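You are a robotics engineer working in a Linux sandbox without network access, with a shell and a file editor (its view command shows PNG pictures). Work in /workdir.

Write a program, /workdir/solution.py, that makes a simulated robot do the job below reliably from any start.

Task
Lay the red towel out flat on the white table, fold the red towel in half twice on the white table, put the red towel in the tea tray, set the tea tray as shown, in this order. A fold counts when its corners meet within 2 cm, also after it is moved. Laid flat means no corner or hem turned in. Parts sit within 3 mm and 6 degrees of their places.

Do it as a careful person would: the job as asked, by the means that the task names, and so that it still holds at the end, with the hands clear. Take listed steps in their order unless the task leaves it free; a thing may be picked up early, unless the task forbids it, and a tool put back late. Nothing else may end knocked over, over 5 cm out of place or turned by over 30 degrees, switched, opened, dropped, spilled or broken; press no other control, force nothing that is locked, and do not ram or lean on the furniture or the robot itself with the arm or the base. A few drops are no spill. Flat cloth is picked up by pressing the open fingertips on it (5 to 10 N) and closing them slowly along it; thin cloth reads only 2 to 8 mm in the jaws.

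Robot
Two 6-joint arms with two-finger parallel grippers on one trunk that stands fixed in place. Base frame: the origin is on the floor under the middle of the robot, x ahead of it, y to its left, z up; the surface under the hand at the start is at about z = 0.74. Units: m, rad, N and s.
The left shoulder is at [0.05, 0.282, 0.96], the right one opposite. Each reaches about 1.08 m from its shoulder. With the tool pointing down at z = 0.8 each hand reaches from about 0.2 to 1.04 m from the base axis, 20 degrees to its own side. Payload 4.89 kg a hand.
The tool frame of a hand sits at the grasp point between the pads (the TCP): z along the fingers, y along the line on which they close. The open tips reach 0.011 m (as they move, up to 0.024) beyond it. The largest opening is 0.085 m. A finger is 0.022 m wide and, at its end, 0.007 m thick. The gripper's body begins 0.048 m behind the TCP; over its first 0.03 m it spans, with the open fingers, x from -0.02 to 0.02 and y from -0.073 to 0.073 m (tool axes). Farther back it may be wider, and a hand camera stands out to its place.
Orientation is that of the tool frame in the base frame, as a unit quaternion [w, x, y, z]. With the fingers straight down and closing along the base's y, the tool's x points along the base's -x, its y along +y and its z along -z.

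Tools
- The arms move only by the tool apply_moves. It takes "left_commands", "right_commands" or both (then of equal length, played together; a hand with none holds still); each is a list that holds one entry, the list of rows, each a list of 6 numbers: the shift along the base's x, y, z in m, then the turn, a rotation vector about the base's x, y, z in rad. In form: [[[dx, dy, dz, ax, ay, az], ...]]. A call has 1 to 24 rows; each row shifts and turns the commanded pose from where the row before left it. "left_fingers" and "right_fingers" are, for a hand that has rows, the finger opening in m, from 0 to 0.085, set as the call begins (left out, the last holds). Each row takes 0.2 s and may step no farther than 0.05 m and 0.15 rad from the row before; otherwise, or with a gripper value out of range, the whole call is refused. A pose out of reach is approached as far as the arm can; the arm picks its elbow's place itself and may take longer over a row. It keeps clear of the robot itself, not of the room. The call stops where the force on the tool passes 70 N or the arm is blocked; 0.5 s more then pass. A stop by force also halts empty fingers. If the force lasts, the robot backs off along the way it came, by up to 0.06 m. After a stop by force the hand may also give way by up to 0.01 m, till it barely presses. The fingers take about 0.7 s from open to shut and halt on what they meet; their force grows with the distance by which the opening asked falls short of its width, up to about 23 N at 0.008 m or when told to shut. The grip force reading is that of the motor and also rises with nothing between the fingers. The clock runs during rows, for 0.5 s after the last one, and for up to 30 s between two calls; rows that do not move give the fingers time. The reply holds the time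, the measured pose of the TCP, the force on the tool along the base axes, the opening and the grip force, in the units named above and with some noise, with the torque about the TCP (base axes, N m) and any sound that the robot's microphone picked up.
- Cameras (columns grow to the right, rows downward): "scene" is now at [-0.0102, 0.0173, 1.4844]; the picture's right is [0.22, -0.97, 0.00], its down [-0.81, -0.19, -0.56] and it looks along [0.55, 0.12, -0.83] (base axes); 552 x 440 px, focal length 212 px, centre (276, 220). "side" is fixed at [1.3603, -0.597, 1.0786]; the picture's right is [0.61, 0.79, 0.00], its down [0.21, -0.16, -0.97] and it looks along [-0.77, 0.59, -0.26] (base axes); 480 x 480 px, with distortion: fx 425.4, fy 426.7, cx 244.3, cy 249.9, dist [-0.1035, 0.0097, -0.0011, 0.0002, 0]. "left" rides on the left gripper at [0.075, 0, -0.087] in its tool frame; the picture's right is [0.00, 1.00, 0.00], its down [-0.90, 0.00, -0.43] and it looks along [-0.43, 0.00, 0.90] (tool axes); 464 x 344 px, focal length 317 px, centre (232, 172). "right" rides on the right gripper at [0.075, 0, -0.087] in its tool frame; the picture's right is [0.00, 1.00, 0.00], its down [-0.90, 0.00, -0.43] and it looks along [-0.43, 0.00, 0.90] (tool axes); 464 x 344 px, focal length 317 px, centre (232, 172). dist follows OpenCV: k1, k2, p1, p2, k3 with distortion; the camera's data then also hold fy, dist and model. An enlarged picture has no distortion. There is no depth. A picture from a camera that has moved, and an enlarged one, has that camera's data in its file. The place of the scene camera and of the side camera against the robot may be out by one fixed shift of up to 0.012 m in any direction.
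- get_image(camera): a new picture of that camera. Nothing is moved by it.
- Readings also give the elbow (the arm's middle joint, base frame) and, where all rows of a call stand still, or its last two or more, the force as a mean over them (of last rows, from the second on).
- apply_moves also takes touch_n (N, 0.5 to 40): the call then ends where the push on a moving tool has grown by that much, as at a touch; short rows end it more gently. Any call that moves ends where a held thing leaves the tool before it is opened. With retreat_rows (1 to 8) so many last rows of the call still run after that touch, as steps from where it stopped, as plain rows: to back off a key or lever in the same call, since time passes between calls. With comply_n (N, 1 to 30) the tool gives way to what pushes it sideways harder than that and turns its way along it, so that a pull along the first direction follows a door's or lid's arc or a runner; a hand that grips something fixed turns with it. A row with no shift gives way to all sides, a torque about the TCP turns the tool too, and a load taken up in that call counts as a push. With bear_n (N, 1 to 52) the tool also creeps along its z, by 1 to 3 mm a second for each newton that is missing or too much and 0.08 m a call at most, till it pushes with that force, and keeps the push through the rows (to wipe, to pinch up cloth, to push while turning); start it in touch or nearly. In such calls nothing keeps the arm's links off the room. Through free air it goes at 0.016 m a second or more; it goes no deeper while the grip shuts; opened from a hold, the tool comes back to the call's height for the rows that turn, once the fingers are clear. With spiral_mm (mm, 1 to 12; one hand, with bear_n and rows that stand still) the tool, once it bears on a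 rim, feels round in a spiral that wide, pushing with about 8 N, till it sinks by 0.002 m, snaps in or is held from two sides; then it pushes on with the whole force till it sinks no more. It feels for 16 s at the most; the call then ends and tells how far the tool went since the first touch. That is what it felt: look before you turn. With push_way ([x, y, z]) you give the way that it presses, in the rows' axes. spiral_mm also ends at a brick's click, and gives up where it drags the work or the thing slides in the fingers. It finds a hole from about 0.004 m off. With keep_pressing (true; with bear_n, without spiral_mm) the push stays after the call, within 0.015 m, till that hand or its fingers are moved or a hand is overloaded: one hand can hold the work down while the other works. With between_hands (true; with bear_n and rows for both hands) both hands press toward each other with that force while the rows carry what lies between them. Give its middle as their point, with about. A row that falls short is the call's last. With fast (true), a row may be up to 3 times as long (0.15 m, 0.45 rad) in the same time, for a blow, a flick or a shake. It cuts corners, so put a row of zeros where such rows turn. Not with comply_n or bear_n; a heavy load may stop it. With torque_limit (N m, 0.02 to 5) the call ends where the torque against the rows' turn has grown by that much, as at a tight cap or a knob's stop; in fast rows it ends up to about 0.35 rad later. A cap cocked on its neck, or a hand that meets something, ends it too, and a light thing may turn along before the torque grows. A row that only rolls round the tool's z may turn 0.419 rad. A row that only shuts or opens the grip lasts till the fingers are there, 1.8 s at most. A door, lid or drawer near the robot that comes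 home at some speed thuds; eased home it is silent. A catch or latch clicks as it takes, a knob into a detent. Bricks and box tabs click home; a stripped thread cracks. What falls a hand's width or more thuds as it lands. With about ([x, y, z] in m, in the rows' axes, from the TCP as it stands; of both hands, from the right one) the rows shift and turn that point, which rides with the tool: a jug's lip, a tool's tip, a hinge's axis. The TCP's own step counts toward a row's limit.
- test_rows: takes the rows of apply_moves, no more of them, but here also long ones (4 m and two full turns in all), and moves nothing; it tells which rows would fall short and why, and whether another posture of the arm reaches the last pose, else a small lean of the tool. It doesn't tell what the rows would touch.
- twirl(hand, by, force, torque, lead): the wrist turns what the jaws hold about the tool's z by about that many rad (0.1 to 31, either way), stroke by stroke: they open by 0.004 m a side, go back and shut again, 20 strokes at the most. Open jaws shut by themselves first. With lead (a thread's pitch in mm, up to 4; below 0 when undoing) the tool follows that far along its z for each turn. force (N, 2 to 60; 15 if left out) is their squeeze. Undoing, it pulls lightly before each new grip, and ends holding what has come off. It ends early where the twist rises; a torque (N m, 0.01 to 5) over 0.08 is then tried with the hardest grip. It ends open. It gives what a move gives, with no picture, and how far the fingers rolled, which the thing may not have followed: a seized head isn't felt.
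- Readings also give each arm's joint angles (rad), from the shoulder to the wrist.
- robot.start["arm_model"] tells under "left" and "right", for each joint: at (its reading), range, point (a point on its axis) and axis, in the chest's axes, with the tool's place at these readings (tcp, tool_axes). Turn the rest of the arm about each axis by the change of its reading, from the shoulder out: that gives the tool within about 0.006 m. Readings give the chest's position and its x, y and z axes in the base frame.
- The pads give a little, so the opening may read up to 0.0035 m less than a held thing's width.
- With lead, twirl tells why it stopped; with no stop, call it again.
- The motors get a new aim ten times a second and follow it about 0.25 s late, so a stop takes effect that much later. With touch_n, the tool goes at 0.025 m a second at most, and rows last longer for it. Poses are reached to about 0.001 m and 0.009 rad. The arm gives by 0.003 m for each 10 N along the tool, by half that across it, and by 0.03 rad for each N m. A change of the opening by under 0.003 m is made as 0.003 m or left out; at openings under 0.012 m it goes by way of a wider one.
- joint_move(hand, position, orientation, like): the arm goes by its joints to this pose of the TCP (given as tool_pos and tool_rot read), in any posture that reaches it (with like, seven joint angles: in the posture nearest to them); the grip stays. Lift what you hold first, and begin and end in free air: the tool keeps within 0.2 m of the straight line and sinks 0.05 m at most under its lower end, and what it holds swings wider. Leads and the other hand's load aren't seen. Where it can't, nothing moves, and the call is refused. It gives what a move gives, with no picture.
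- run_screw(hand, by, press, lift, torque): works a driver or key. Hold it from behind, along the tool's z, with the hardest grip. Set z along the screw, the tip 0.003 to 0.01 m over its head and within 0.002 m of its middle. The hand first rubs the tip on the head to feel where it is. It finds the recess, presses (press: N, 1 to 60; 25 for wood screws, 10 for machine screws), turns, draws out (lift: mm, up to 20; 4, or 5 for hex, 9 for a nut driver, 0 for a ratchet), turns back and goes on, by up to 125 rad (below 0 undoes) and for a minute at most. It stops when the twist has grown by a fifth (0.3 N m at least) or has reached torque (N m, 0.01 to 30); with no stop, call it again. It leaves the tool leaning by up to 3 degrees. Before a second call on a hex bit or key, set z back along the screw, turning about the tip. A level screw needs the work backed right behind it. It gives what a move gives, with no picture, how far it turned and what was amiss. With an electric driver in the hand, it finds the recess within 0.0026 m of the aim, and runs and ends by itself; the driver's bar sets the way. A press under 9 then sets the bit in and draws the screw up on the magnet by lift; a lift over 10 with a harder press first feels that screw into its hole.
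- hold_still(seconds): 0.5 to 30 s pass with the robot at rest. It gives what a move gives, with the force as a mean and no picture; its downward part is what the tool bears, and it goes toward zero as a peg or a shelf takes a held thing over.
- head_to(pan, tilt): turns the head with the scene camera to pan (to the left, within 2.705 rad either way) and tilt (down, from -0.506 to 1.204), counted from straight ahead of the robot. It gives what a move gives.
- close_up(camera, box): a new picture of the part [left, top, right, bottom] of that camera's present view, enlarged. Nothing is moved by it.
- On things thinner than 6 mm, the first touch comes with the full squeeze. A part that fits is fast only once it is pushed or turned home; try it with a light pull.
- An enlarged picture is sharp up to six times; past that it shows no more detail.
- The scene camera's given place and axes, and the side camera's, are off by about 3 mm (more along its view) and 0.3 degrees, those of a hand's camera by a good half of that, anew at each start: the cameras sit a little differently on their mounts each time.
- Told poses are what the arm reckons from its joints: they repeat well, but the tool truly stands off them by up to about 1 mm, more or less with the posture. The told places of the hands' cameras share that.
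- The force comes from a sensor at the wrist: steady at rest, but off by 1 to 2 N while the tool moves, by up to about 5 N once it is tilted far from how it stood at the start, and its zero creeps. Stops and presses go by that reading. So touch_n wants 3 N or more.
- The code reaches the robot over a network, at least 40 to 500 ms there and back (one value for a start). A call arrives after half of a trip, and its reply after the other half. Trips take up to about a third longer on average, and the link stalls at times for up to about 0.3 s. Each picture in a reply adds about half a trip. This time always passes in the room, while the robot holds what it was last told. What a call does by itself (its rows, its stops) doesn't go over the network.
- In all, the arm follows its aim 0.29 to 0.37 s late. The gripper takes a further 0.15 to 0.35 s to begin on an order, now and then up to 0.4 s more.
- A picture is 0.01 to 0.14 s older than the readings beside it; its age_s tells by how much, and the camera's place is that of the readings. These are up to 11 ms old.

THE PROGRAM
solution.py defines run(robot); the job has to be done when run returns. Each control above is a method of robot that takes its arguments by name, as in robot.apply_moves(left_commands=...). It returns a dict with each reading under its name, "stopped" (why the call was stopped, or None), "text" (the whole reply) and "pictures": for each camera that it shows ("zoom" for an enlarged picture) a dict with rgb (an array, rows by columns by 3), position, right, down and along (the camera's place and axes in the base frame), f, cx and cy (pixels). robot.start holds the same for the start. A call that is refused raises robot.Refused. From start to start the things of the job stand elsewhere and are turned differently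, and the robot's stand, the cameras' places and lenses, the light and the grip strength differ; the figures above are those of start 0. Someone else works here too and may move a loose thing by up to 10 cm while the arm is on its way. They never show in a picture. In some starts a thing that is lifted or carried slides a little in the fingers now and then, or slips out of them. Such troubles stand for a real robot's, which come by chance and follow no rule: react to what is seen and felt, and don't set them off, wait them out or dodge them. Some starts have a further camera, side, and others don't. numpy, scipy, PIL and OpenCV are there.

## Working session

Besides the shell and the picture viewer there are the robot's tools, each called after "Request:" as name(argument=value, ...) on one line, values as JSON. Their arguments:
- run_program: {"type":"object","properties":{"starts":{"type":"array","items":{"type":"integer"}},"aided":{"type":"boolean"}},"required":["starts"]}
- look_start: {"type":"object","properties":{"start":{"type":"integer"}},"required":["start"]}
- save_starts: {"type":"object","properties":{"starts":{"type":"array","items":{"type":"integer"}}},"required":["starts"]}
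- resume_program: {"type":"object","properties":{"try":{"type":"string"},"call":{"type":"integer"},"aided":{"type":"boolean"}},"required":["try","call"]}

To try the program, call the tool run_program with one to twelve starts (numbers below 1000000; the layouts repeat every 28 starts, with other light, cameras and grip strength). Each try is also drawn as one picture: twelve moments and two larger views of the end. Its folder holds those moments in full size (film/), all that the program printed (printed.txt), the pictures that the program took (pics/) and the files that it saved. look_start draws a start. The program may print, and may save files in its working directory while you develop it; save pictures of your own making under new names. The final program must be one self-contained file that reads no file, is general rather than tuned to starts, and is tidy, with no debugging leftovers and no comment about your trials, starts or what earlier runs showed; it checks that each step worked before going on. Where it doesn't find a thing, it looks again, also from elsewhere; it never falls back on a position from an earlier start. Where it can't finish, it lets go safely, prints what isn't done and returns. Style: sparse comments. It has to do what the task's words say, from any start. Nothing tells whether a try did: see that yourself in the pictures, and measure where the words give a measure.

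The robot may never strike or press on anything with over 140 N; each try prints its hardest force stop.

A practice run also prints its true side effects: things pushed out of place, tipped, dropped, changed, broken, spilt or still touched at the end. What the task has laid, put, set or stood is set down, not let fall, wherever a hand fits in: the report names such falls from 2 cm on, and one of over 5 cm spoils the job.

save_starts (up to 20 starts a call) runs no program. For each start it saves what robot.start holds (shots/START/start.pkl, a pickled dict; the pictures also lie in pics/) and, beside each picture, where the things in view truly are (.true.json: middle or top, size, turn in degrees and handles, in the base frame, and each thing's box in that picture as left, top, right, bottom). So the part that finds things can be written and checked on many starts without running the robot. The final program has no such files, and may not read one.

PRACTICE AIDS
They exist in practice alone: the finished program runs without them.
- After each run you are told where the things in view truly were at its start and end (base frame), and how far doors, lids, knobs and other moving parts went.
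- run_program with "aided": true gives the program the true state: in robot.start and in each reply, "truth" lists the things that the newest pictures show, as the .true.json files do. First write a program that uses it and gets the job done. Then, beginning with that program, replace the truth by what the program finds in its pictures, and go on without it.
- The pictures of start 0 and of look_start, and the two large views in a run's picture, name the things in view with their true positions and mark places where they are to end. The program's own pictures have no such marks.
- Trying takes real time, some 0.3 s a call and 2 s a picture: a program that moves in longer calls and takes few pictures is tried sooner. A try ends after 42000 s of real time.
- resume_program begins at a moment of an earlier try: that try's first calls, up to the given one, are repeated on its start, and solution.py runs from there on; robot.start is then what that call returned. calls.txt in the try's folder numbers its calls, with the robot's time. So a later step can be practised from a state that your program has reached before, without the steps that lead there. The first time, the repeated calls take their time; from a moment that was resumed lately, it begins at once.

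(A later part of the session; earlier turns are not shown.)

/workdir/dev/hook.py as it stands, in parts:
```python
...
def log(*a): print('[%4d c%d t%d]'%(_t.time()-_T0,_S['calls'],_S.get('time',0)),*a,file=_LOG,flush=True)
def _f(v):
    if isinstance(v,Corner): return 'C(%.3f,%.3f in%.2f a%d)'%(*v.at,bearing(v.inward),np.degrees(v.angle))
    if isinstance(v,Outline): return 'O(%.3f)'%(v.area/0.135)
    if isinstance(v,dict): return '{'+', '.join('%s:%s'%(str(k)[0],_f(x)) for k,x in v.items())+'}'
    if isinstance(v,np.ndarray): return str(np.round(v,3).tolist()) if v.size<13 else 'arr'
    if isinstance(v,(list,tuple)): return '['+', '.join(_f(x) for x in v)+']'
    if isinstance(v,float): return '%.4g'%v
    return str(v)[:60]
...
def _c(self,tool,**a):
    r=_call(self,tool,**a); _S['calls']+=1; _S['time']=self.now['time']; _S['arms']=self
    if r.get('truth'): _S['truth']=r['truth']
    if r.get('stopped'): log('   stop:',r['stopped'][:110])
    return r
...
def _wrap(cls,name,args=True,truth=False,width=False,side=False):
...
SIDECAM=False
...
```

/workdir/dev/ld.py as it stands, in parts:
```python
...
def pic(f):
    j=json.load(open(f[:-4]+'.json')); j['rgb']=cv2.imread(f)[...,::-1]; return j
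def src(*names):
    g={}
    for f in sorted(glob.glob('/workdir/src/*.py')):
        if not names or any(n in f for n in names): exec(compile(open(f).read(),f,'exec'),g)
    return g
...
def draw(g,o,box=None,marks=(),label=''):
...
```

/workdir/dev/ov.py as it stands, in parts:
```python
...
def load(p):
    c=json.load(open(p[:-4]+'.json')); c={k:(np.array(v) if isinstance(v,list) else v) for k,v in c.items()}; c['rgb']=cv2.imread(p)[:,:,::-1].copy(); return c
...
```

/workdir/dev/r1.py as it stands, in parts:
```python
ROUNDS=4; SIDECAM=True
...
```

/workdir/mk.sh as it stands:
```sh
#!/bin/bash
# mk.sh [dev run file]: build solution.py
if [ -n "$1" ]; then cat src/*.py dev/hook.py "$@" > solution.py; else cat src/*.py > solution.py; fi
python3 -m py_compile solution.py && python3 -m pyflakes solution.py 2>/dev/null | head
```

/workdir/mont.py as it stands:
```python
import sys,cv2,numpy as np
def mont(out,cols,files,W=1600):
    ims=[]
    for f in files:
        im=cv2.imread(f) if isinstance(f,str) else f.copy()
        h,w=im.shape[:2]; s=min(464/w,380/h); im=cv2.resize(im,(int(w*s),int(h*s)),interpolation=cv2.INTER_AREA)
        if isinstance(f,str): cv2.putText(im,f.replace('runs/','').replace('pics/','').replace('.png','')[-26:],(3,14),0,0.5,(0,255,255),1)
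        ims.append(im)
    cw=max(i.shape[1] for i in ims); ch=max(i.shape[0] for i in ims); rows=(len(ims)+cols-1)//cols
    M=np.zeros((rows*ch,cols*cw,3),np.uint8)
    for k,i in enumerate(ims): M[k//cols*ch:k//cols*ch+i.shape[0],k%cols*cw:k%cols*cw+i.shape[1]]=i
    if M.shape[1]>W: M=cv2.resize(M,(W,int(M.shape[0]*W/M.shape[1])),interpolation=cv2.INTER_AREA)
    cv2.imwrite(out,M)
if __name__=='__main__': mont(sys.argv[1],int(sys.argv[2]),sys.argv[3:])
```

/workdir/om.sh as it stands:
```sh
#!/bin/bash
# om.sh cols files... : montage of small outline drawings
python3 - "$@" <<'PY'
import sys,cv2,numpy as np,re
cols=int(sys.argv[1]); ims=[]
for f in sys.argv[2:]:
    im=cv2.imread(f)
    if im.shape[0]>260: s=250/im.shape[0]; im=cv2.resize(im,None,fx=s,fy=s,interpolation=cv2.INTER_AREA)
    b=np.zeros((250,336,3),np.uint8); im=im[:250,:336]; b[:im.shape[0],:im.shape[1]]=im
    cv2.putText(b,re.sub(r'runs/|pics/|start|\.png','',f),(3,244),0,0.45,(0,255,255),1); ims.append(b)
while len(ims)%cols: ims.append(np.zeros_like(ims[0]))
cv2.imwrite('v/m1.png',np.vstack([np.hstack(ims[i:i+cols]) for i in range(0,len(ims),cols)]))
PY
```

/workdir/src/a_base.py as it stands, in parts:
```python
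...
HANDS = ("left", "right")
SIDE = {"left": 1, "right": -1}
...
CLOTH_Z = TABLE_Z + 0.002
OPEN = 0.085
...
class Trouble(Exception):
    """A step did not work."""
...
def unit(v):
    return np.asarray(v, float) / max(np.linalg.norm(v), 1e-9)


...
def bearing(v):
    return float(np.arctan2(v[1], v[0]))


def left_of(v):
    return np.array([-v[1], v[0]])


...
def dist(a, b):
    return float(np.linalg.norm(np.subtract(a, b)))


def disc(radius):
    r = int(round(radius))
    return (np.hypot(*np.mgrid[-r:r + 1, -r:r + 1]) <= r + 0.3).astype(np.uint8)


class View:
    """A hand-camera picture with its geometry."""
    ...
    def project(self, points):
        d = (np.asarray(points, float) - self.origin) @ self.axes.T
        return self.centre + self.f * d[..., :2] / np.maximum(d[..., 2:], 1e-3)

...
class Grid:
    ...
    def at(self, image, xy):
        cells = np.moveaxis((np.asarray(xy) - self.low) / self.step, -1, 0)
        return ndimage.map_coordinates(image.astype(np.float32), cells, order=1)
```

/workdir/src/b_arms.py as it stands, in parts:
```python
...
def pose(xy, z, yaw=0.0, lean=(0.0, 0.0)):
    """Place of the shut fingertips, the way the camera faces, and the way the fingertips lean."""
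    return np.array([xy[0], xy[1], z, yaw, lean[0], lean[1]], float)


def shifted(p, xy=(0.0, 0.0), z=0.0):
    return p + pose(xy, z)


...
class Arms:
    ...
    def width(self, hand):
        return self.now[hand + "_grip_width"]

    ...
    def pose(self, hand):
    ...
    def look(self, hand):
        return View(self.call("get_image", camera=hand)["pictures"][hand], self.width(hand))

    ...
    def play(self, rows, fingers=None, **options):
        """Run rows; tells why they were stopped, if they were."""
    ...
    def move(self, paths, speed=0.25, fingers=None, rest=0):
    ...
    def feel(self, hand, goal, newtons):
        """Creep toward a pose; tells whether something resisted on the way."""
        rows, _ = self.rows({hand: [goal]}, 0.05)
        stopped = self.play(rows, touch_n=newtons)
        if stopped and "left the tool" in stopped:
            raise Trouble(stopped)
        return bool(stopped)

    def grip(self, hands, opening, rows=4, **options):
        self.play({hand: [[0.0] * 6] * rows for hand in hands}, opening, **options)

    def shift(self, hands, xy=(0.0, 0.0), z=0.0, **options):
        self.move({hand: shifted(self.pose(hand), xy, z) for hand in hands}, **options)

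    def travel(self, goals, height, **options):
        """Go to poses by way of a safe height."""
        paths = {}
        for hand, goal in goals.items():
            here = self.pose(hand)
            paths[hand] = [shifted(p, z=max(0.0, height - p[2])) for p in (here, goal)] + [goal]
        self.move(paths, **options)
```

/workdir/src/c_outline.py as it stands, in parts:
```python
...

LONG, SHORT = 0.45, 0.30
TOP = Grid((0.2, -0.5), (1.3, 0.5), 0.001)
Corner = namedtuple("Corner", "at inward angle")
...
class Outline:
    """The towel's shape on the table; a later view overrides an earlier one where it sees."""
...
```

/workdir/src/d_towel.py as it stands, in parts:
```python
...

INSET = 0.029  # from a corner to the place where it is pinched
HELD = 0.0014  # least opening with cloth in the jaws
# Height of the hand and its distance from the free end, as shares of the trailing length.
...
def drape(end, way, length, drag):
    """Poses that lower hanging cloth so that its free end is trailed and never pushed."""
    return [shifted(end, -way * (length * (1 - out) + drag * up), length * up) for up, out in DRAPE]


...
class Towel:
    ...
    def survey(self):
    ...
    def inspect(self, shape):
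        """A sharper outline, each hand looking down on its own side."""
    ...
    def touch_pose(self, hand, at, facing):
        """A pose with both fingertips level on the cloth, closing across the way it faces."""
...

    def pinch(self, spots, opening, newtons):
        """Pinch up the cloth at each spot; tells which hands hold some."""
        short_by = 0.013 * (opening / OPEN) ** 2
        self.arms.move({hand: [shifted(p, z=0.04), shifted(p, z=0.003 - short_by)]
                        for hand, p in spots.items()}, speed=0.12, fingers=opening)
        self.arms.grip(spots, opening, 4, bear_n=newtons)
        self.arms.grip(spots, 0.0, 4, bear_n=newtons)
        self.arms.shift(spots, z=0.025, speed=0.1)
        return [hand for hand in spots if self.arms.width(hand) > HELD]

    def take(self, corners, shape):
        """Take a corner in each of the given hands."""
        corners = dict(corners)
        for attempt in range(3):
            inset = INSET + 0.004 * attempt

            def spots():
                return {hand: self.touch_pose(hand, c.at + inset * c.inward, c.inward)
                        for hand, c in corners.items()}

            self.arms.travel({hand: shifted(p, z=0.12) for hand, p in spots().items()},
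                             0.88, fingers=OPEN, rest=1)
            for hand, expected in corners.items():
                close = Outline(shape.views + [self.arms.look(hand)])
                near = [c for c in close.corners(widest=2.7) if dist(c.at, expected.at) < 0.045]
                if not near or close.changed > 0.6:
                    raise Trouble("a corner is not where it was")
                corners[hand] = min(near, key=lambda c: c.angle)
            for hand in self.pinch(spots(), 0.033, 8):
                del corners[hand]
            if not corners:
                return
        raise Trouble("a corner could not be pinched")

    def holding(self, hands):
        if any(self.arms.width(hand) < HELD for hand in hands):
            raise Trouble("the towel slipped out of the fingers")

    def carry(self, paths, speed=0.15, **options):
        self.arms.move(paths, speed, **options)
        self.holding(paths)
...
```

```bash
cd /workdir && grep -h "> pinch" runs/033_start{2,3}/log.txt | cut -c7-170 | sed 's/, /,/g'; ls runs/033_start2/o_* | xargs -n30 | sed 's/runs.033_start2.//g'; ./om.sh 5 runs/033_start2/o_0{03,04,05,06,07,08,09,10,11,12}*.png runs/033_start0/o_0{03,04,05,06,07,08,09,10}*.png runs/033_start3/o_0{03,04,05,06,07,08,09,10,11,12,13,14,15,16,17,18,19}*.png 2>&1 | tail -1
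```

```text
c4 t7] > pinch {r:[0.794,-0.132,0.742,0.845,-0.0,-0.0]} 0.033 8
c14 t37] > pinch {l:[0.839,-0.097,0.742,-1.739,-0.042,-0.246]} 0.033 8
c20 t49] > pinch {l:[0.84,-0.097,0.742,-1.797,-0.067,-0.292]} 0.033 8
c26 t61] > pinch {l:[0.842,-0.096,0.742,-1.783,-0.063,-0.293]} 0.033 8
c39 t99] > pinch {l:[0.89,-0.058,0.742,-2.908,0.243,0.058]} 0.033 8
c59 t146] > pinch {l:[0.709,0.108,0.742,-0.753,-0.109,0.103],r:[0.734,-0.3,0.742,0.932,-0.0,-0.0]} 0.033 8
c71 t182] > pinch {r:[0.731,-0.189,0.742,0.294,-0.0,-0.0]} 0.033 8
c81 t208] > pinch {l:[0.763,0.027,0.742,-2.12,0.104,0.171]} 0.033 8
c94 t243] > pinch {l:[0.861,-0.072,0.742,-2.939,0.147,0.03]} 0.033 8
c100 t259] > pinch {l:[0.863,-0.076,0.742,-2.945,0.196,0.039]} 0.033 8
c116 t302] > pinch {r:[0.982,-0.261,0.742,2.235,0.154,-0.197]} 0.033 8
c126 t329] > pinch {l:[0.72,0.009,0.742,-1.414,-0.039,0.247]} 0.033 8
c139 t364] > pinch {l:[0.869,-0.07,0.742,-2.945,0.196,0.039]} 0.033 8
c4 t5] > pinch {r:[0.792,-0.083,0.742,0.854,-0.0,-0.0]} 0.033 8
c14 t28] > pinch {l:[0.844,-0.036,0.742,-1.889,0.0,0.0]} 0.033 8
c30 t73] > pinch {r:[0.737,-0.156,0.742,0.475,-0.0,-0.0]} 0.033 8
c40 t101] > pinch {l:[0.748,0.052,0.742,-0.884,-0.0,0.0]} 0.033 8
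c53 t133] > pinch {l:[0.9,-0.039,0.742,-2.92,0.244,0.055]} 0.033 8
c73 t177] > pinch {l:[0.71,0.152,0.742,-0.844,-0.133,0.149],r:[0.734,-0.26,0.742,0.901,-0.0,-0.0]} 0.033 8
c93 t220] > pinch {l:[0.963,0.167,0.742,-2.315,0.169,0.184],r:[0.967,-0.244,0.742,2.403,0.074,-0.067]} 0.033 8
o_001_1.png o_002_2.png o_003_1.png o_004_2.png o_005_2.png o_006_2.png o_007_1.png o_008_2.png o_009_1.png o_010_3.png o_011_4.png o_012_4.png o_013_1.png o_014_2.png o_015_1.png o_016_2.png o_017_1.png o_018_2.png o_019_2.png o_020_1.png o_021_2.png o_022_1.png o_023_2.png o_024_1.png o_025_2.png o_026_1.png o_027_3.png
```

View /workdir/v/m1.png

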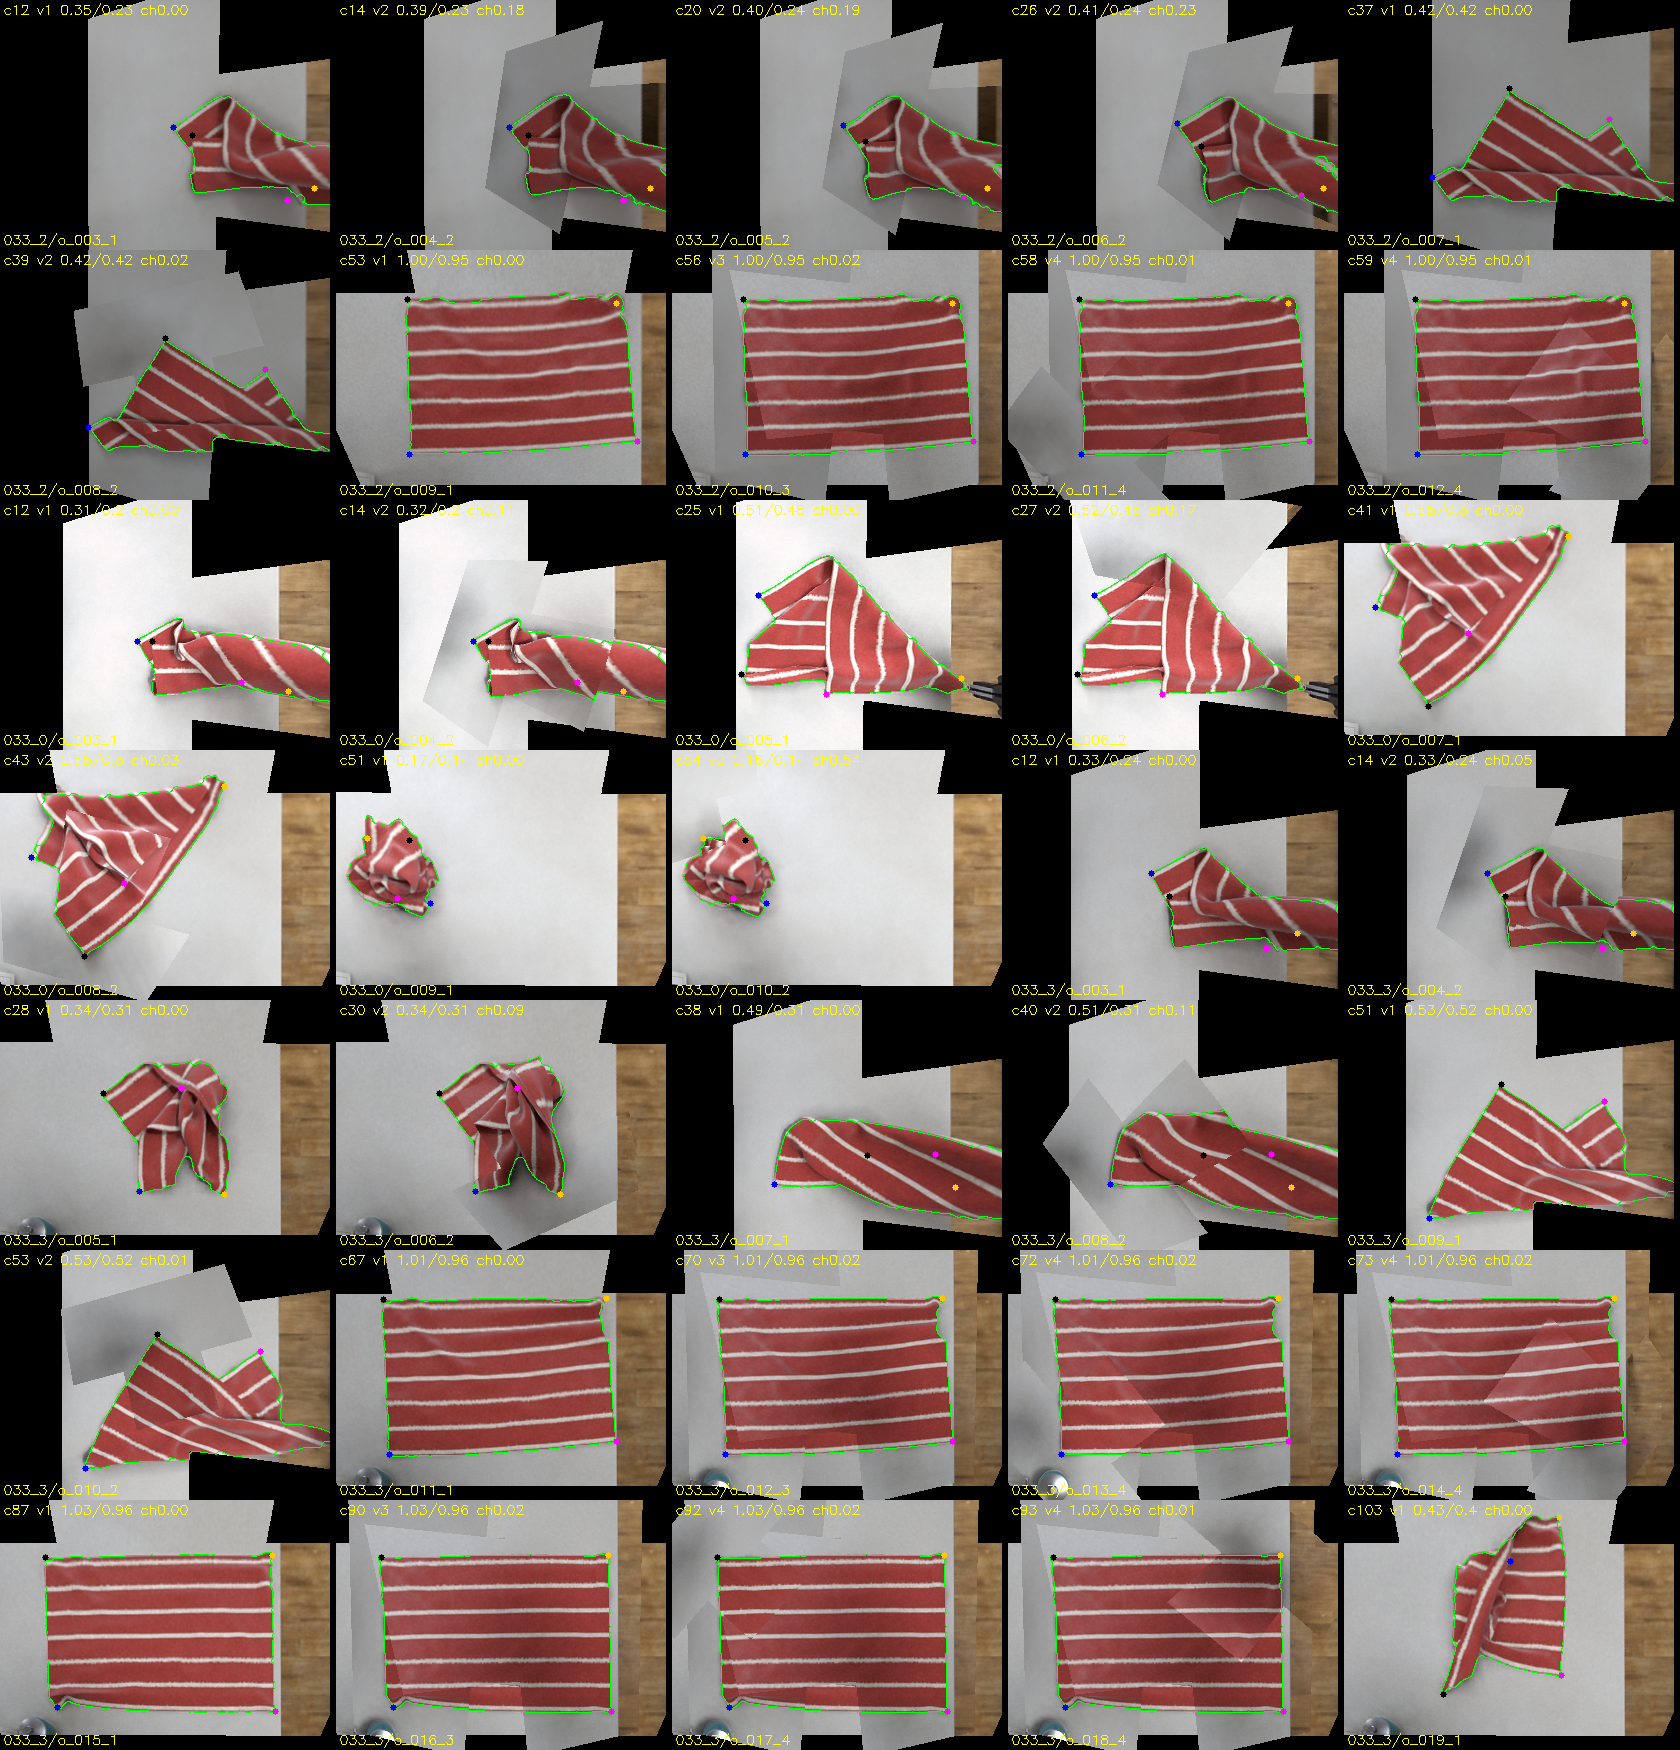

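```bash
cd /workdir && python3 - <<'EOF'
import json,glob
j=json.load(open(glob.glob('shots/0/pics/*scene.true.json')[0])); j=j['things'] if isinstance(j,dict) else j
print([t for t in j if 'towel' in t['name'] or t['name']=='tea tray'])
EOF
ls runs/033_start3/pics/*.png | xargs -n1 basename | xargs; ls runs/033_start2/pics/*.png | xargs -n1 basename | xargs
cat > dev/crop.py <<'EOF'
from ld import *
g=src('a_base')
def crop(f,P,half=0.06,z=0.742):
    v=g['View'](pic(f)); u=v.project([P[0],P[1],z]); d=np.linalg.norm(v.origin-[P[0],P[1],z]); r=half*v.f/d
    M=np.array([[190/r,0,190-u[0]*190/r],[0,190/r,190-u[1]*190/r]])
    im=cv2.warpAffine(cv2.imread(f),M,(380,380),flags=cv2.INTER_CUBIC); cv2.putText(im,f.replace('runs/','').replace('pics/','')[:-4],(3,14),0,0.5,(0,255,255),1); return im
EOF
```

```text
[{'name': 'red towel', 'centre': [0.93, -0.049, 0.768], 'corners': [[0.776, -0.079, 0.751], [0.772, -0.105, 0.743], [1.036, -0.049, 0.741], [0.984, 0.007, 0.753]], 'top_z': 0.814, 'own_corners': [[0.955, -0.044, 0.741], [1.036, -0.049, 0.741], [0.87, -0.022, 0.755], [0.772, -0.105, 0.743]], 'lies_open': 0.17, 'box': [314, 136, 342, 177]}, {'name': 'tea tray', 'top': [0.395, -0.138, 0.744], 'size': [0.28, 0.194], 'yaw': 0.0}, {'name': 'tea tray', 'centre': [0.395, -0.095, 0.752], 'size': [0.29, 0.29, 0.024], 'yaw': 0.0, 'tilt': 0, 'foot_top_z': [0.74, 0.764], 'box': [282, 207, 366, 290]}]
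000_left.png 000_right.png 000_scene.png 000_side.png 002_right.png 005_right.png 016_left.png 018_left.png 028_side.png 038_right.png 040_right.png 052_left.png 055_left.png 064_side.png 069_left.png 072_left.png 081_side.png 089_right.png 092_left.png 093_right.png 095_left.png 096_right.png 105_side.png 113_right.png 116_left.png 117_right.png 119_left.png 120_right.png 132_right.png 134_left.png 135_right.png
000_left.png 000_right.png 000_scene.png 000_side.png 002_right.png 005_right.png 017_left.png 019_left.png 027_left.png 035_left.png 045_side.png 051_left.png 053_left.png 063_side.png 072_right.png 074_left.png 075_right.png 078_left.png 079_right.png 091_right.png 094_right.png 103_left.png 106_left.png 114_side.png 119_left.png 121_left.png 128_left.png 136_side.png 145_right.png 147_right.png 156_left.png 159_left.png 167_side.png 171_left.png 173_left.png 181_side.png 189_right.png 191_left.png 192_right.png
```

```bash
cd /workdir && cat > dev/t.py <<'EOF'
from crop import *
A='runs/033_start3/pics/%s.png'; B='runs/033_start2/pics/%s.png'
ims=[crop(A%'116_left',(0.70,0.16)),crop(A%'117_right',(0.69,-0.26)),crop(A%'093_right',(0.985,-0.25)),crop(A%'092_left',(0.985,0.17)),
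crop(B%'075_right',(0.985,-0.28)),crop(B%'074_left',(0.985,0.125)),A%'095_left',A%'096_right',A%'105_side',A%'119_left',A%'120_right',B%'078_left']
mont('v/m1.png',4,ims)
EOF
python3 dev/t.py
```

```text
(no output)
```

View /workdir/v/m1.png

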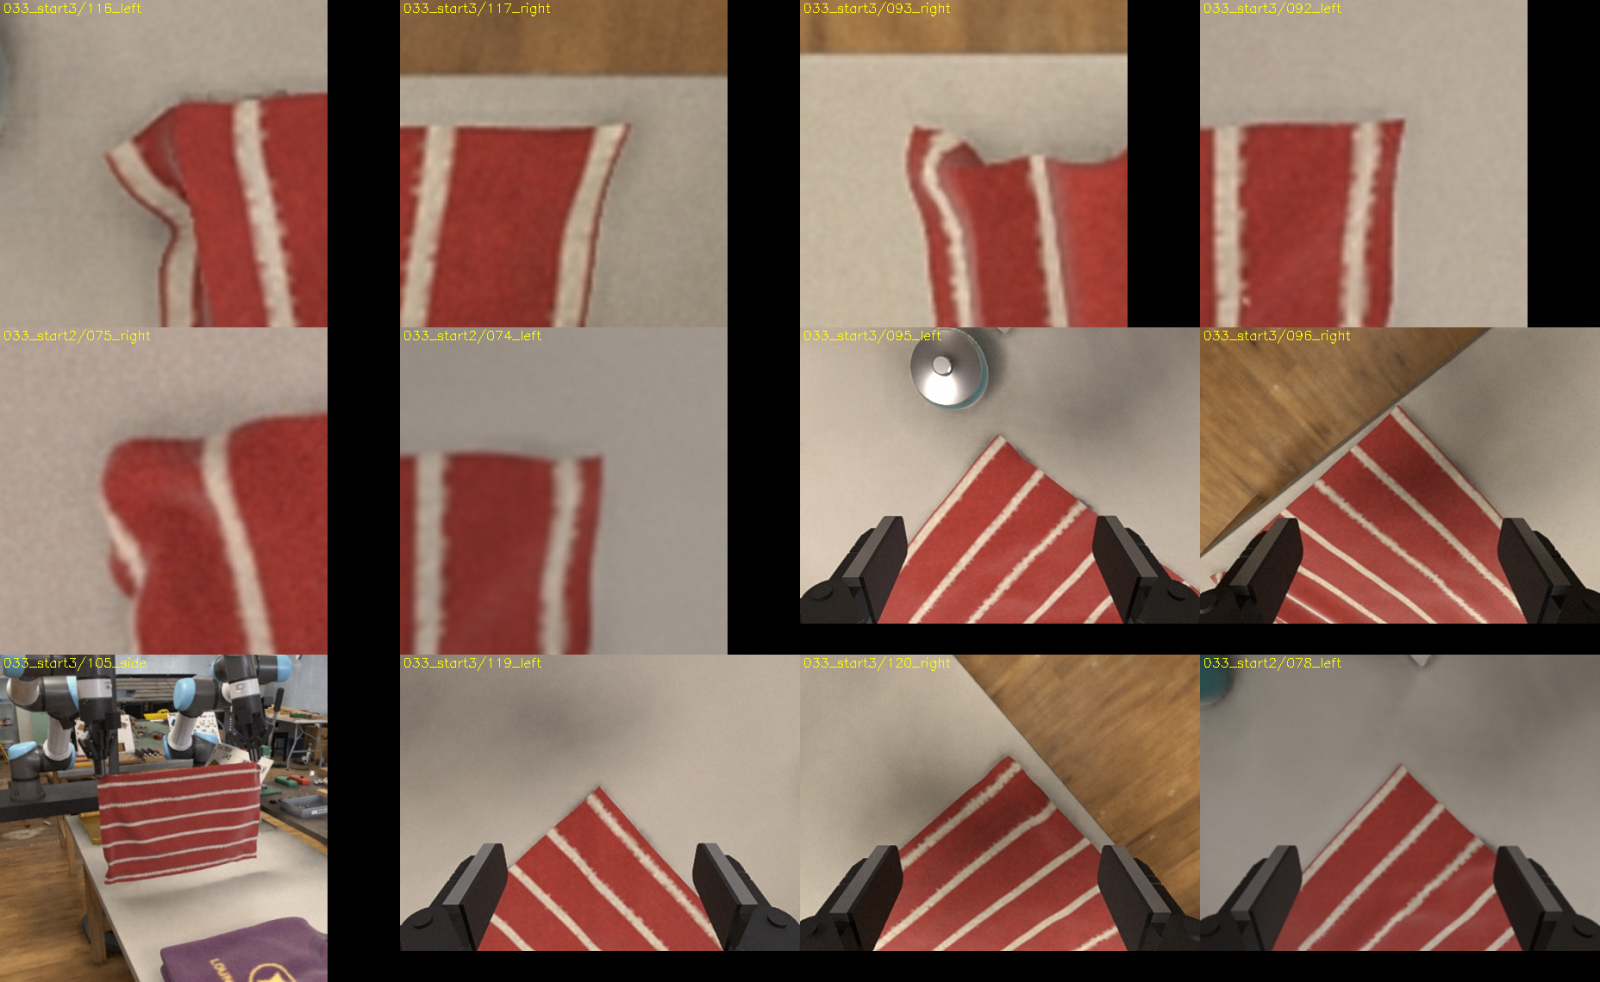

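```bash
cd /workdir && cat >> src/c_outline.py <<'EOF'

    def along_stripes(self, points, way):
        """The share of points where the stripes run the given way."""
        inner = cv2.erode(self.mask.astype(np.uint8), disc(4))
        across, along = (inner * ndimage.gaussian_filter(self.red, 1.5, order=order)
                         for order in ((1, 0), (0, 1)))
        ahead, aside = (TOP.at(cv2.blur((across * v[0] + along * v[1]) ** 2, (41, 41)), points)
                        for v in (way, left_of(way)))
        return float(np.mean((aside > 3.5 * ahead) & (TOP.at(self.mask, points) > 0.5)))

    def frame(self):
        """The corners of the straight-sided figure that fits the rim, from near right anticlockwise."""
        box = cv2.boxPoints(cv2.minAreaRect(self.rim.astype(np.float32))).astype(float)
        box = np.array(sorted(box, key=lambda p: bearing(p - box.mean(0))))
        lines = []
        for a, b in zip(box, np.roll(box, -1, 0)):
            way = unit(b - a)
            along, off = (self.rim - a) @ way / dist(a, b), (self.rim - a) @ left_of(way)
            side = self.rim[(abs(along - 0.5) < 0.42) & (off < 0.035)]
            if len(side) < 20:
                return box
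            line = cv2.fitLine(side.astype(np.float32) * 500, cv2.DIST_HUBER, 0, 0.01, 0.001).ravel()
            lines.append((left_of(line[:2]), left_of(line[:2]) @ line[2:] / 500))
        return np.array([np.linalg.solve([m, n], [p, q])
                         for (m, p), (n, q) in zip(lines[-1:] + lines, lines)], float)

    def dents(self, frame):
        """For each corner of the frame, how far the cloth falls short of the frame's sides around it."""
        gap = cv2.distanceTransform((~self.mask).astype(np.uint8), cv2.DIST_L2, 5) * TOP.step
        return np.array([max(TOP.at(gap, np.linspace(frame[k], (frame[k] + frame[j % 4]) / 2, 80)).max()
                             for j in (k - 1, k + 1)) for k in range(4)])
EOF
python3 - <<'EOF'
s=open('/workdir/src/d_towel.py').read()
a=s.index('    def pinch(self'); 
s=s[:a]+'''    def pinch(self, spots, opening, newtons):
        """Pinch up the cloth at each spot; tells which hands hold some."""
        arms = self.arms
        short_by = 0.013 * (opening / OPEN) ** 2
        arms.move({hand: [shifted(p, z=0.04), shifted(p, z=0.003 - short_by)]
                   for hand, p in spots.items()}, speed=0.12, fingers=opening)
        arms.grip(spots, opening, 4, bear_n=newtons)
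        arms.grip(spots, 0.0, 4, bear_n=newtons)
        arms.play({hand: [[0, 0, 0.012, 0, 0, 0]] * 2 for hand in spots})
        return [hand for hand in spots if arms.width(hand) > HELD + 0.0004]

    def take(self, corners, shape, opening=0.05, inset=0.034):
        """Take a corner in each of the given hands."""
        corners = dict(corners)

        def spots():
            return {hand: self.touch_pose(hand, c.at + inset * c.inward, c.inward)
                    for hand, c in corners.items()}

        for _ in range(3):
            self.arms.travel({hand: shifted(p, z=0.12) for hand, p in spots().items()},
                             0.88, fingers=OPEN, rest=1)
            for hand, expected in corners.items():
                close = Outline(shape.views + [self.arms.look(hand)])
                near = [c for c in close.corners(widest=3.0) if dist(c.at, expected.at) < 0.05]
                if not near:
                    raise Trouble("a corner is not where it was")
                corners[hand] = min(near, key=lambda c: c.angle + 20 * dist(c.at, expected.at))
            for hand in self.pinch(spots(), opening, 8):
                del corners[hand]
            if not corners:
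                return
            self.arms.grip(corners, opening, 2)
            opening, inset = opening + 0.008, inset + 0.005
        raise Trouble("a corner could not be pinched")

    def holding(self, hands):
        if any(self.arms.width(hand) < HELD for hand in hands):
            raise Trouble("the towel slipped out of the fingers")

    def carry(self, paths, speed=0.15, **options):
        self.arms.move(paths, speed, **options)
        self.holding(paths)

    def stretch(self, x, z, yaws, most):
        """Lift the towel in both hands and draw it taut; tells the gap between the hands."""
        arms = self.arms
        gap = min(dist(arms.pose("left")[:3], arms.pose("right")[:3]), most) - 0.015
        left = self.mid + 0.2
        self.carry({"left": pose((x, left), z, yaws["left"], (0, 0.15)),
                    "right": pose((x, left - gap), z, yaws["right"])}, rest=2)
        taut = arms.feel("right", shifted(arms.pose("right"), (gap - most) * Y), 3.0)
        self.holding(HANDS)
        return dist(*(arms.pose(hand)[:2] for hand in HANDS)) - 0.006 * taut

    def set_down(self, hands, opening):
        """Let go of pinched cloth, smoothing it with the opening fingertips."""
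        self.arms.grip(hands, 0.0, 3, bear_n=4)
        self.arms.grip(hands, opening, 4, bear_n=4)
        self.arms.shift(hands, z=0.07)

    def lay_by_hem(self, way):
        """Lay the towel out by the hem in the hands, which ends far (way 1) or near (way -1)."""
        margin = INSET * np.sqrt(0.5)
        x = self.near + (margin if way < 0 else SHORT + 0.01 - margin)

        def ends(gap):
            return {hand: shifted(self.touch_pose(
                hand, (x, self.mid + LONG / 2 - margin - gap * (hand == "right")), (-way, -SIDE[hand])), z=0.004)
                for hand in HANDS}

        most = LONG - 2 * margin + 0.005
        gap = self.stretch(0.88 if way < 0 else self.near + 0.06, CLOTH_Z + SHORT + 0.02,
                           {hand: p[3] for hand, p in ends(most).items()}, most)
        paths = {hand: drape(p, way * X, SHORT - margin, 0.04) for hand, p in ends(gap).items()}
        self.carry({hand: path[0] for hand, path in paths.items()}, rest=3)
        self.carry(paths, 0.13)
        self.set_down(HANDS, PINCH + 0.012)

    def left_view(self):
        self.arms.travel({"left": pose((0.82, self.mid + 0.08), 1.05, -np.pi / 2, (0, 0.05))},
                         0.9, fingers=OPEN, rest=1)
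        return Outline([self.arms.look("left")])

    def best_hem(self, shape, corners):
        """Two corners with a long hem lying on top between them, and the side that the hem is on."""
        best, best_score = None, 0.55
        for left in corners:
            for right in corners:
                length, way = dist(left.at, right.at), unit(left.at - right.at)
                if not 0.38 < length < LONG + 0.03 or way[1] < 0.5 or max(left.at[0], right.at[0]) > 1.04:
                    continue
                line = np.linspace(right.at, left.at, 21)[3:-2]
                for side in (1, -1):
                    inward = side * left_of(way)
                    bare = np.mean(TOP.at(shape.mask, line - 0.04 * inward) < 0.5)
                    score = min(shape.along_stripes(line + 0.035 * inward, way), bare + 0.45)
                    score -= sum(0.25 * max(0.0, c.angle - 1.7) for c in (left, right)) + 2 * max(0, 0.44 - length)
                    if score > best_score:
                        best, best_score = ({"left": left, "right": right}, side), score
        return best

    def open_out(self, shape, hint):
        """From a heap: take a corner, then the one opposite, till a long hem lies bare."""
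        arms = self.arms
        tips = shape.corners(widest=3.0)
        self.take({"right": min(tips, key=lambda c: c.angle - 6 * dist(c.at, shape.middle)
                                + 12 * max(0, c.at[0] - 0.95, c.at[1] - 0.1, self.mid - 0.23 - c.at[1])
                                - (hint is not None and dist(c.at, hint) < 0.06))}, shape)
        path = drape(pose((0.70, self.mid - 0.45), CLOTH_Z, 0.8), unit((-0.2, -1)), 0.51, 0.12)[:5]
        self.carry({"right": [shifted(arms.pose("right"), z=0.2), path[0]]}, 0.22, rest=3)
        self.carry({"right": path}, 0.18)
        shape, tried = self.left_view(), None
        for _ in range(3):
            held = arms.pose("right")[:2]
            tips = [c for c in shape.corners(widest=2.7) if c.at[1] > held[1] + 0.15]
            if not tips:
                break
            self.take({"left": max(tips, key=lambda c: dist(c.at, held) - 0.04 * c.angle
                                   - 0.1 * (tried is not None and dist(c.at, tried) < 0.08))}, shape)
            gap = self.stretch(0.88, CLOTH_Z + 0.28, {"left": -np.pi / 2, "right": np.pi / 2}, 0.48)
            end = np.array([self.near + 0.05, self.mid + 0.21])
            ends = {"left": pose(end, CLOTH_Z + 0.01, -np.pi / 2, (0, 0.2)),
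                    "right": pose(end - gap * Y, CLOTH_Z + 0.02, np.pi / 2)}
            self.carry({hand: drape(p, -X, 0.23, 0.0) for hand, p in ends.items()})
            arms.grip(["left"], 0.05, 3)
            tried = end if gap < 0.47 else None
            shape = self.left_view()
            in_hand = Corner(ends["right"][:2] - 0.025 * Y, Y, 0.0)
            hem = self.best_hem(shape, [c for c in shape.corners(widest=2.6)
                                        if dist(c.at, in_hand.at) > 0.12] + [in_hand])
            if hem:
                corners, way = hem
                if corners["right"] is in_hand:
                    del corners["right"]
                else:
                    arms.grip(["right"], 0.05, 3)
                self.take(corners, shape, PINCH + 0.008, INSET + 0.003)
                return self.lay_by_hem(way)
        raise Trouble("no long hem came to lie bare")

    def flat_frame(self, shape):
        """The corners of the towel, if it lies flat."""
        frame = shape.frame()
        sides = np.linalg.norm(frame - np.roll(frame, -1, 0), axis=1)
        full = sides[0::2].min() > SHORT - 0.012 and sides[1::2].min() > LONG - 0.015
        return frame if full and shape.dents(frame).max() < 0.008 else None

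    def let_go(self):
        """Bring whatever cloth is held down to the table and open the hands."""
        arms = self.arms
        hands = [hand for hand in HANDS if HELD < arms.width(hand) < 0.016]
        for hand in set(HANDS) - set(hands):
            arms.travel({hand: pose((0.6, 0.3 * SIDE[hand]), 1.09)}, 0.9, fingers=OPEN)
        if not hands:
            return None
        gap = min(dist(*(arms.pose(hand)[:2] for hand in HANDS)), 0.4) if len(hands) == 2 else 0.0
        paths = {}
        for hand in hands:
            here = arms.pose(hand)
            end = pose((self.near + 0.06, self.mid + SIDE[hand] * gap / 2), CLOTH_Z + 0.01, here[3])
            paths[hand] = [shifted(here, z=0.03)] + drape(end, -X, 0.26, 0.0)
        arms.move(paths, 0.18)
        arms.grip(hands, 0.05, 3)
        return arms.pose(hands[0])[:2]

    def lay_flat(self):
        hint = None
        for _ in range(ROUNDS):
            try:
                shape = self.survey()
                if shape.area > 0.85 * LONG * SHORT:
                    shape = self.inspect(shape)
                    frame = self.flat_frame(shape)
                    if frame is not None:
                        return frame
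                hem = self.best_hem(shape, shape.corners(widest=2.6))
                if hem:
                    self.take(hem[0], shape, PINCH, INSET)
                    self.lay_by_hem(hem[1])
                else:
                    self.open_out(shape, hint)
                hint = None
            except Trouble as trouble:
                print("Trying again:", trouble)
                hint = self.let_go()
        raise Trouble("the towel does not lie flat")
'''
s=s.replace("INSET = 0.029  # from a corner to the place where it is pinched\n","PINCH = 0.042  # opening for a corner\nINSET = 0.034  # from a corner to the place where it is pinched\n")
open('/workdir/src/d_towel.py','w').write(s)
s=open('/workdir/src/c_outline.py').read()
s=s.replace("LONG, SHORT = 0.45, 0.30","LONG, SHORT = 0.455, 0.305")
open('/workdir/src/c_outline.py','w').write(s)
h=open('/workdir/dev/hook.py').read()
h=h.replace("if r.get('stopped'): log","if r.get('stopped') and 'as much as was asked' not in r['stopped']: log")
h+='''_wrap(Towel,'best_hem',args=False)
_ff=Towel.flat_frame
def _ff2(self,shape):
    r=_ff(self,shape); fr=shape.frame()
    log('FLAT' if r is not None else 'notflat','sides',_f(np.linalg.norm(fr-np.roll(fr,-1,0),axis=1)),'dents',_f(shape.dents(fr)*1000//1))
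    return r
Towel.flat_frame=_ff2
'''
open('/workdir/dev/hook.py','w').write(h)
EOF
cat > dev/t.py <<'EOF'
from ld import *
import time
g=src(); globals().update(g)
T=Towel(None); T.mid=-0.04
A='runs/033_start3/pics/%s.png'; B='runs/033_start2/pics/%s.png'; C='runs/033_start0/pics/%s.png'
for fs,held in (([A%'089_right',A%'092_left',A%'093_right'],None),([A%'113_right',A%'116_left',A%'117_right'],None),([B%'072_right',B%'074_left',B%'075_right'],None),([B%'145_right'],None),([B%'091_right'],None),
   ([A%'069_left'],(0.73,-0.39)),([B%'051_left'],(0.73,-0.41)),([B%'119_left'],(0.73,-0.43)),([B%'171_left'],(0.73,-0.43)),([sorted(glob.glob(C%'0[23]*_left'))[0]],(0.73,-0.31))):
    o=Outline([View(pic(f)) for f in fs]); t=time.time(); cs=o.corners(widest=2.6)
    if held: cs=[c for c in cs if dist(c.at,held)>0.12]+[Corner(np.array(held),Y,0.)]
    h=T.best_hem(o,cs); fr=o.frame()
    print(fs[0][-20:],round(time.time()-t,1),h and ([c.at.round(3).tolist() for c in h[0].values()],h[1]), (fr.round(3).tolist(),o.dents(fr).round(3)) if o.area>0.12 else '')
EOF
python3 dev/t.py
```

```text
3/pics/089_right.png 0.3 ([[1.0, 0.191], [1.001, -0.262]], 1) ([[0.709, -0.285], [1.002, -0.255], [1.0, 0.188], [0.685, 0.168]], array([0.006, 0.011, 0.002, 0.005], dtype=float32))
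3/pics/113_right.png 0.2 ([[0.985, 0.195], [0.991, -0.266]], 1) ([[0.668, -0.271], [0.991, -0.266], [0.984, 0.19], [0.69, 0.177]], array([0.007, 0.003, 0.002, 0.008], dtype=float32))
2/pics/072_right.png 0.3 ([[0.688, 0.131], [0.716, -0.323]], -1) ([[0.711, -0.322], [1.008, -0.299], [0.997, 0.137], [0.684, 0.127]], array([0.004, 0.009, 0.006, 0.004], dtype=float32))
2/pics/145_right.png 0.4 None 
2/pics/091_right.png 0.1 None 
t3/pics/069_left.png 0.3 ([[0.927, -0.031], [0.73, -0.39]], 1) 
t2/pics/051_left.png 0.2 ([[0.917, -0.052], [0.73, -0.41]], 1) 
t2/pics/119_left.png 0.1 None 
t2/pics/171_left.png 0.1 None 
t0/pics/033_left.png 0.3 None 
```

```bash
cd /workdir && cat > dev/t.py <<'EOF'
from ld import *
g=src(); globals().update(g)
B='runs/033_start2/pics/%s.png'; ims=[]
for f in (B%'119_left',B%'171_left',B%'145_right'):
    o=Outline([View(pic(f))]); cs=o.corners(widest=2.6); ims.append(draw(g,o))
    for l in cs:
      for r in cs:
        if l.at[1]>r.at[1] and dist(l.at,r.at)>0.33:
            way=unit(l.at-r.at); line=np.linspace(r.at,l.at,21)[3:-2]
            print(l.at.round(3),r.at.round(3),round(dist(l.at,r.at),3),round(l.angle,1),round(r.angle,1),[(round(o.along_stripes(line+0.035*s*left_of(way),way),2),np.mean(TOP.at(o.mask,line-0.04*s*left_of(way))<.5).round(2)) for s in (1,-1)])
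mont('v/m1.png',3,ims)
EOF
python3 dev/t.py
```

```text
[ 0.889 -0.07 ] [ 0.734 -0.415] 0.378 1.6 2.2 [(0.25, np.float64(0.75)), (0.0, np.float64(0.0))]
[0.764 0.084] [ 0.867 -0.277] 0.375 1.9 1.9 [(0.62, np.float64(0.75)), (0.0, np.float64(0.0))]
[0.764 0.084] [ 0.734 -0.415] 0.5 1.9 2.2 [(0.62, np.float64(0.19)), (0.0, np.float64(0.5))]
[0.764 0.084] [ 0.789 -0.338] 0.423 1.9 2.5 [(0.94, np.float64(0.19)), (0.12, np.float64(0.0))]
[0.711 0.062] [ 0.867 -0.277] 0.373 2.0 1.9 [(0.88, np.float64(0.38)), (0.12, np.float64(0.12))]
[0.711 0.062] [ 0.734 -0.415] 0.478 2.0 2.2 [(0.0, np.float64(0.06)), (0.56, np.float64(1.0))]
[0.711 0.062] [ 0.789 -0.338] 0.408 2.0 2.5 [(0.56, np.float64(0.0)), (0.69, np.float64(0.5))]
[0.763 0.086] [ 0.729 -0.408] 0.495 1.5 1.7 [(0.25, np.float64(0.12)), (0.0, np.float64(0.5))]
[0.763 0.086] [ 0.864 -0.28 ] 0.38 1.5 1.9 [(0.69, np.float64(0.69)), (0.0, np.float64(0.0))]
[0.763 0.086] [ 0.865 -0.232] 0.334 1.5 2.6 [(0.44, np.float64(0.69)), (0.0, np.float64(0.0))]
[ 0.896 -0.068] [ 0.729 -0.408] 0.379 1.6 1.7 [(0.25, np.float64(0.75)), (0.0, np.float64(0.0))]
[0.715 0.068] [ 0.729 -0.408] 0.476 2.3 1.7 [(0.0, np.float64(0.0)), (0.25, np.float64(1.0))]
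[0.715 0.068] [ 0.864 -0.28 ] 0.379 2.3 1.9 [(0.81, np.float64(0.44)), (0.0, np.float64(0.12))]
[0.715 0.068] [ 0.865 -0.232] 0.335 2.3 2.6 [(0.81, np.float64(0.44)), (0.0, np.float64(0.12))]
[0.718 0.177] [ 1.    -0.285] 0.541 1.5 0.7 [(0.0, np.float64(0.0)), (0.0, np.float64(1.0))]
[0.718 0.177] [ 1.01  -0.227] 0.498 1.5 2.2 [(0.31, np.float64(0.06)), (0.0, np.float64(0.44))]
[0.718 0.177] [ 0.967 -0.261] 0.504 1.5 2.5 [(0.0, np.float64(0.0)), (0.0, np.float64(1.0))]
[0.996 0.14 ] [ 1.    -0.285] 0.425 1.6 0.7 [(0.19, np.float64(1.0)), (0.0, np.float64(0.0))]
[0.996 0.14 ] [ 1.01  -0.227] 0.367 1.6 2.2 [(0.19, np.float64(1.0)), (0.0, np.float64(0.0))]
[0.996 0.14 ] [ 0.967 -0.261] 0.402 1.6 2.5 [(0.19, np.float64(1.0)), (0.0, np.float64(0.0))]
[0.891 0.159] [ 1.    -0.285] 0.457 2.5 0.7 [(0.06, np.float64(0.31)), (0.19, np.float64(0.0))]
[0.891 0.159] [ 1.01  -0.227] 0.404 2.5 2.2 [(0.0, np.float64(0.38)), (0.25, np.float64(0.0))]
[0.891 0.159] [ 0.967 -0.261] 0.427 2.5 2.5 [(0.12, np.float64(0.0)), (0.25, np.float64(0.06))]
```

View /workdir/v/m1.png

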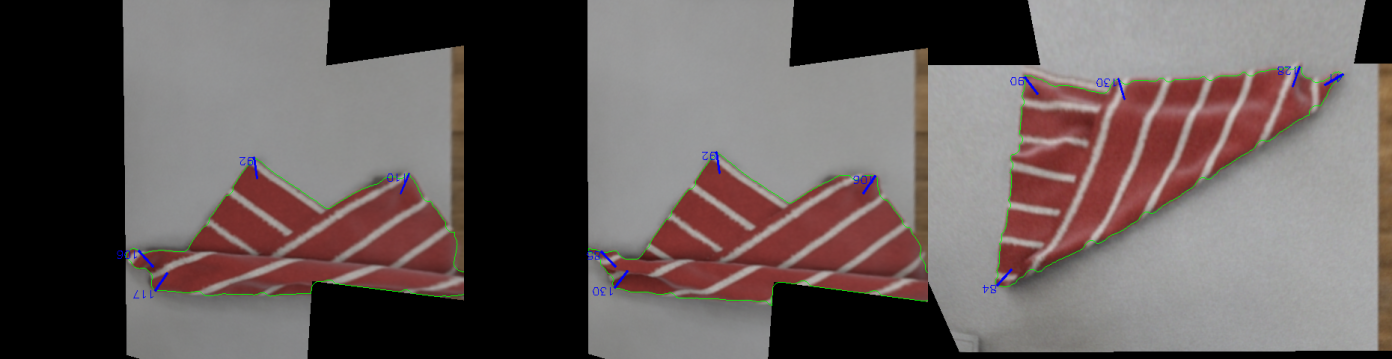

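```bash
cd /workdir && python3 - <<'EOF'
s=open('/workdir/src/d_towel.py').read()
s=s.replace("pose((0.82, self.mid + 0.08), 1.05, -np.pi / 2, (0, 0.05))","pose((0.77, self.mid + 0.14), 1.07, -np.pi / 2, (0.1, 0.08))")
s=s.replace("drape(p, -X, 0.23, 0.0)","drape(p, -X, 0.24, 0.04)")
s=s.replace("None, 0.55","None, 0.45").replace("not 0.38 < length","not 0.36 < length").replace("2 * max(0, 0.44 - length)","1.5 * max(0, 0.43 - length)")
open('/workdir/src/d_towel.py','w').write(s)
EOF
cat > dev/r1.py <<'EOF'
ROUNDS=4; SIDECAM=False
def run(robot):
    global PINCH,INSET
    k=int(np.asarray(robot.start['pictures']['scene']['rgb']).sum())%3
    PINCH,INSET=[(0.036,0.031),(0.043,0.035),(0.05,0.04)][k]; log('PARAM',PINCH,INSET)
    arms=Arms(robot); t=Towel(arms)
    ff=Towel.flat_frame
    Towel.flat_frame=lambda s,o:(ff(s,o),None)[1]
    try: t.lay_flat()
    except Trouble as e: log('END',e)
    t.flat_frame(t.inspect(t.survey()))
EOF
./mk.sh dev/r1.py; python3 dev/mock.py | tail -8;  python3 dev/mock.py "
r=Mock(); t=Towel(Arms(r)); s=t.survey()
for f in (lambda:t.open_out(s,None), t.let_go):
    try: f()
    except Trouble as e: print(e)
" | tail -12; python3 -c "
import pickle,numpy as np
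print({n:int(np.asarray(pickle.load(open('shots/%d/start.pkl'%n,'rb'))['pictures']['scene']['rgb']).sum())%3 for n in range(28)})"
```

```text
[  10 c69 t108] > lay_by_hem 1
[  10 c71 t113]    stop: touch
[  10 c71 t113] < stretch 0.3807 w 0.0030 0.0030 
[  11 c76 t123] END the towel does not lie flat
[  11 c78 t128] < survey O(1.013)  
[  11 c81 t132] < inspect O(1.012)  
[  11 c81 t132] FLAT sides [0.302, 0.45, 0.302, 0.45] dents [1.0, 0.0, 1.0, 0.0]

[   1 c20 t34]    stop: touch
[   1 c20 t34] < stretch 0.4665 w 0.0030 0.0030 
[   2 c24 t43] < left_view O(1.002)  
[   2 c24 t43] < best_hem [{l:C(0.981,0.185 in-2.34 a90), r:C(0.969,-0.266 in2.04 a131)}, 1]  
[   2 c25 t44] > take {l:C(0.981,0.185 in-2.34 a90), r:C(0.969,-0.266 in2.04 a131)} O(1.002) 0.05 0.037
[   3 c28 t47] > pinch {l:[0.954, 0.159, 0.742, -2.349, 0.14, 0.142], r:[0.954, -0.239, 0.742, 2.355, 0.035, -0.035]} 0.05 8
[   3 c32 t52] < pinch [left, right] w 0.0030 0.0030 
[   3 c32 t52] > lay_by_hem 1
[   3 c34 t57]    stop: touch
[   3 c34 t57] < stretch 0.3863 w 0.0030 0.0030 
[   3 c39 t67] > let_go

{0: 2, 1: 0, 2: 1, 3: 1, 4: 1, 5: 0, 6: 0, 7: 0, 8: 1, 9: 2, 10: 2, 11: 1, 12: 1, 13: 2, 14: 1, 15: 1, 16: 2, 17: 1, 18: 2, 19: 2, 20: 2, 21: 0, 22: 1, 23: 0, 24: 0, 25: 1, 26: 1, 27: 1}
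```

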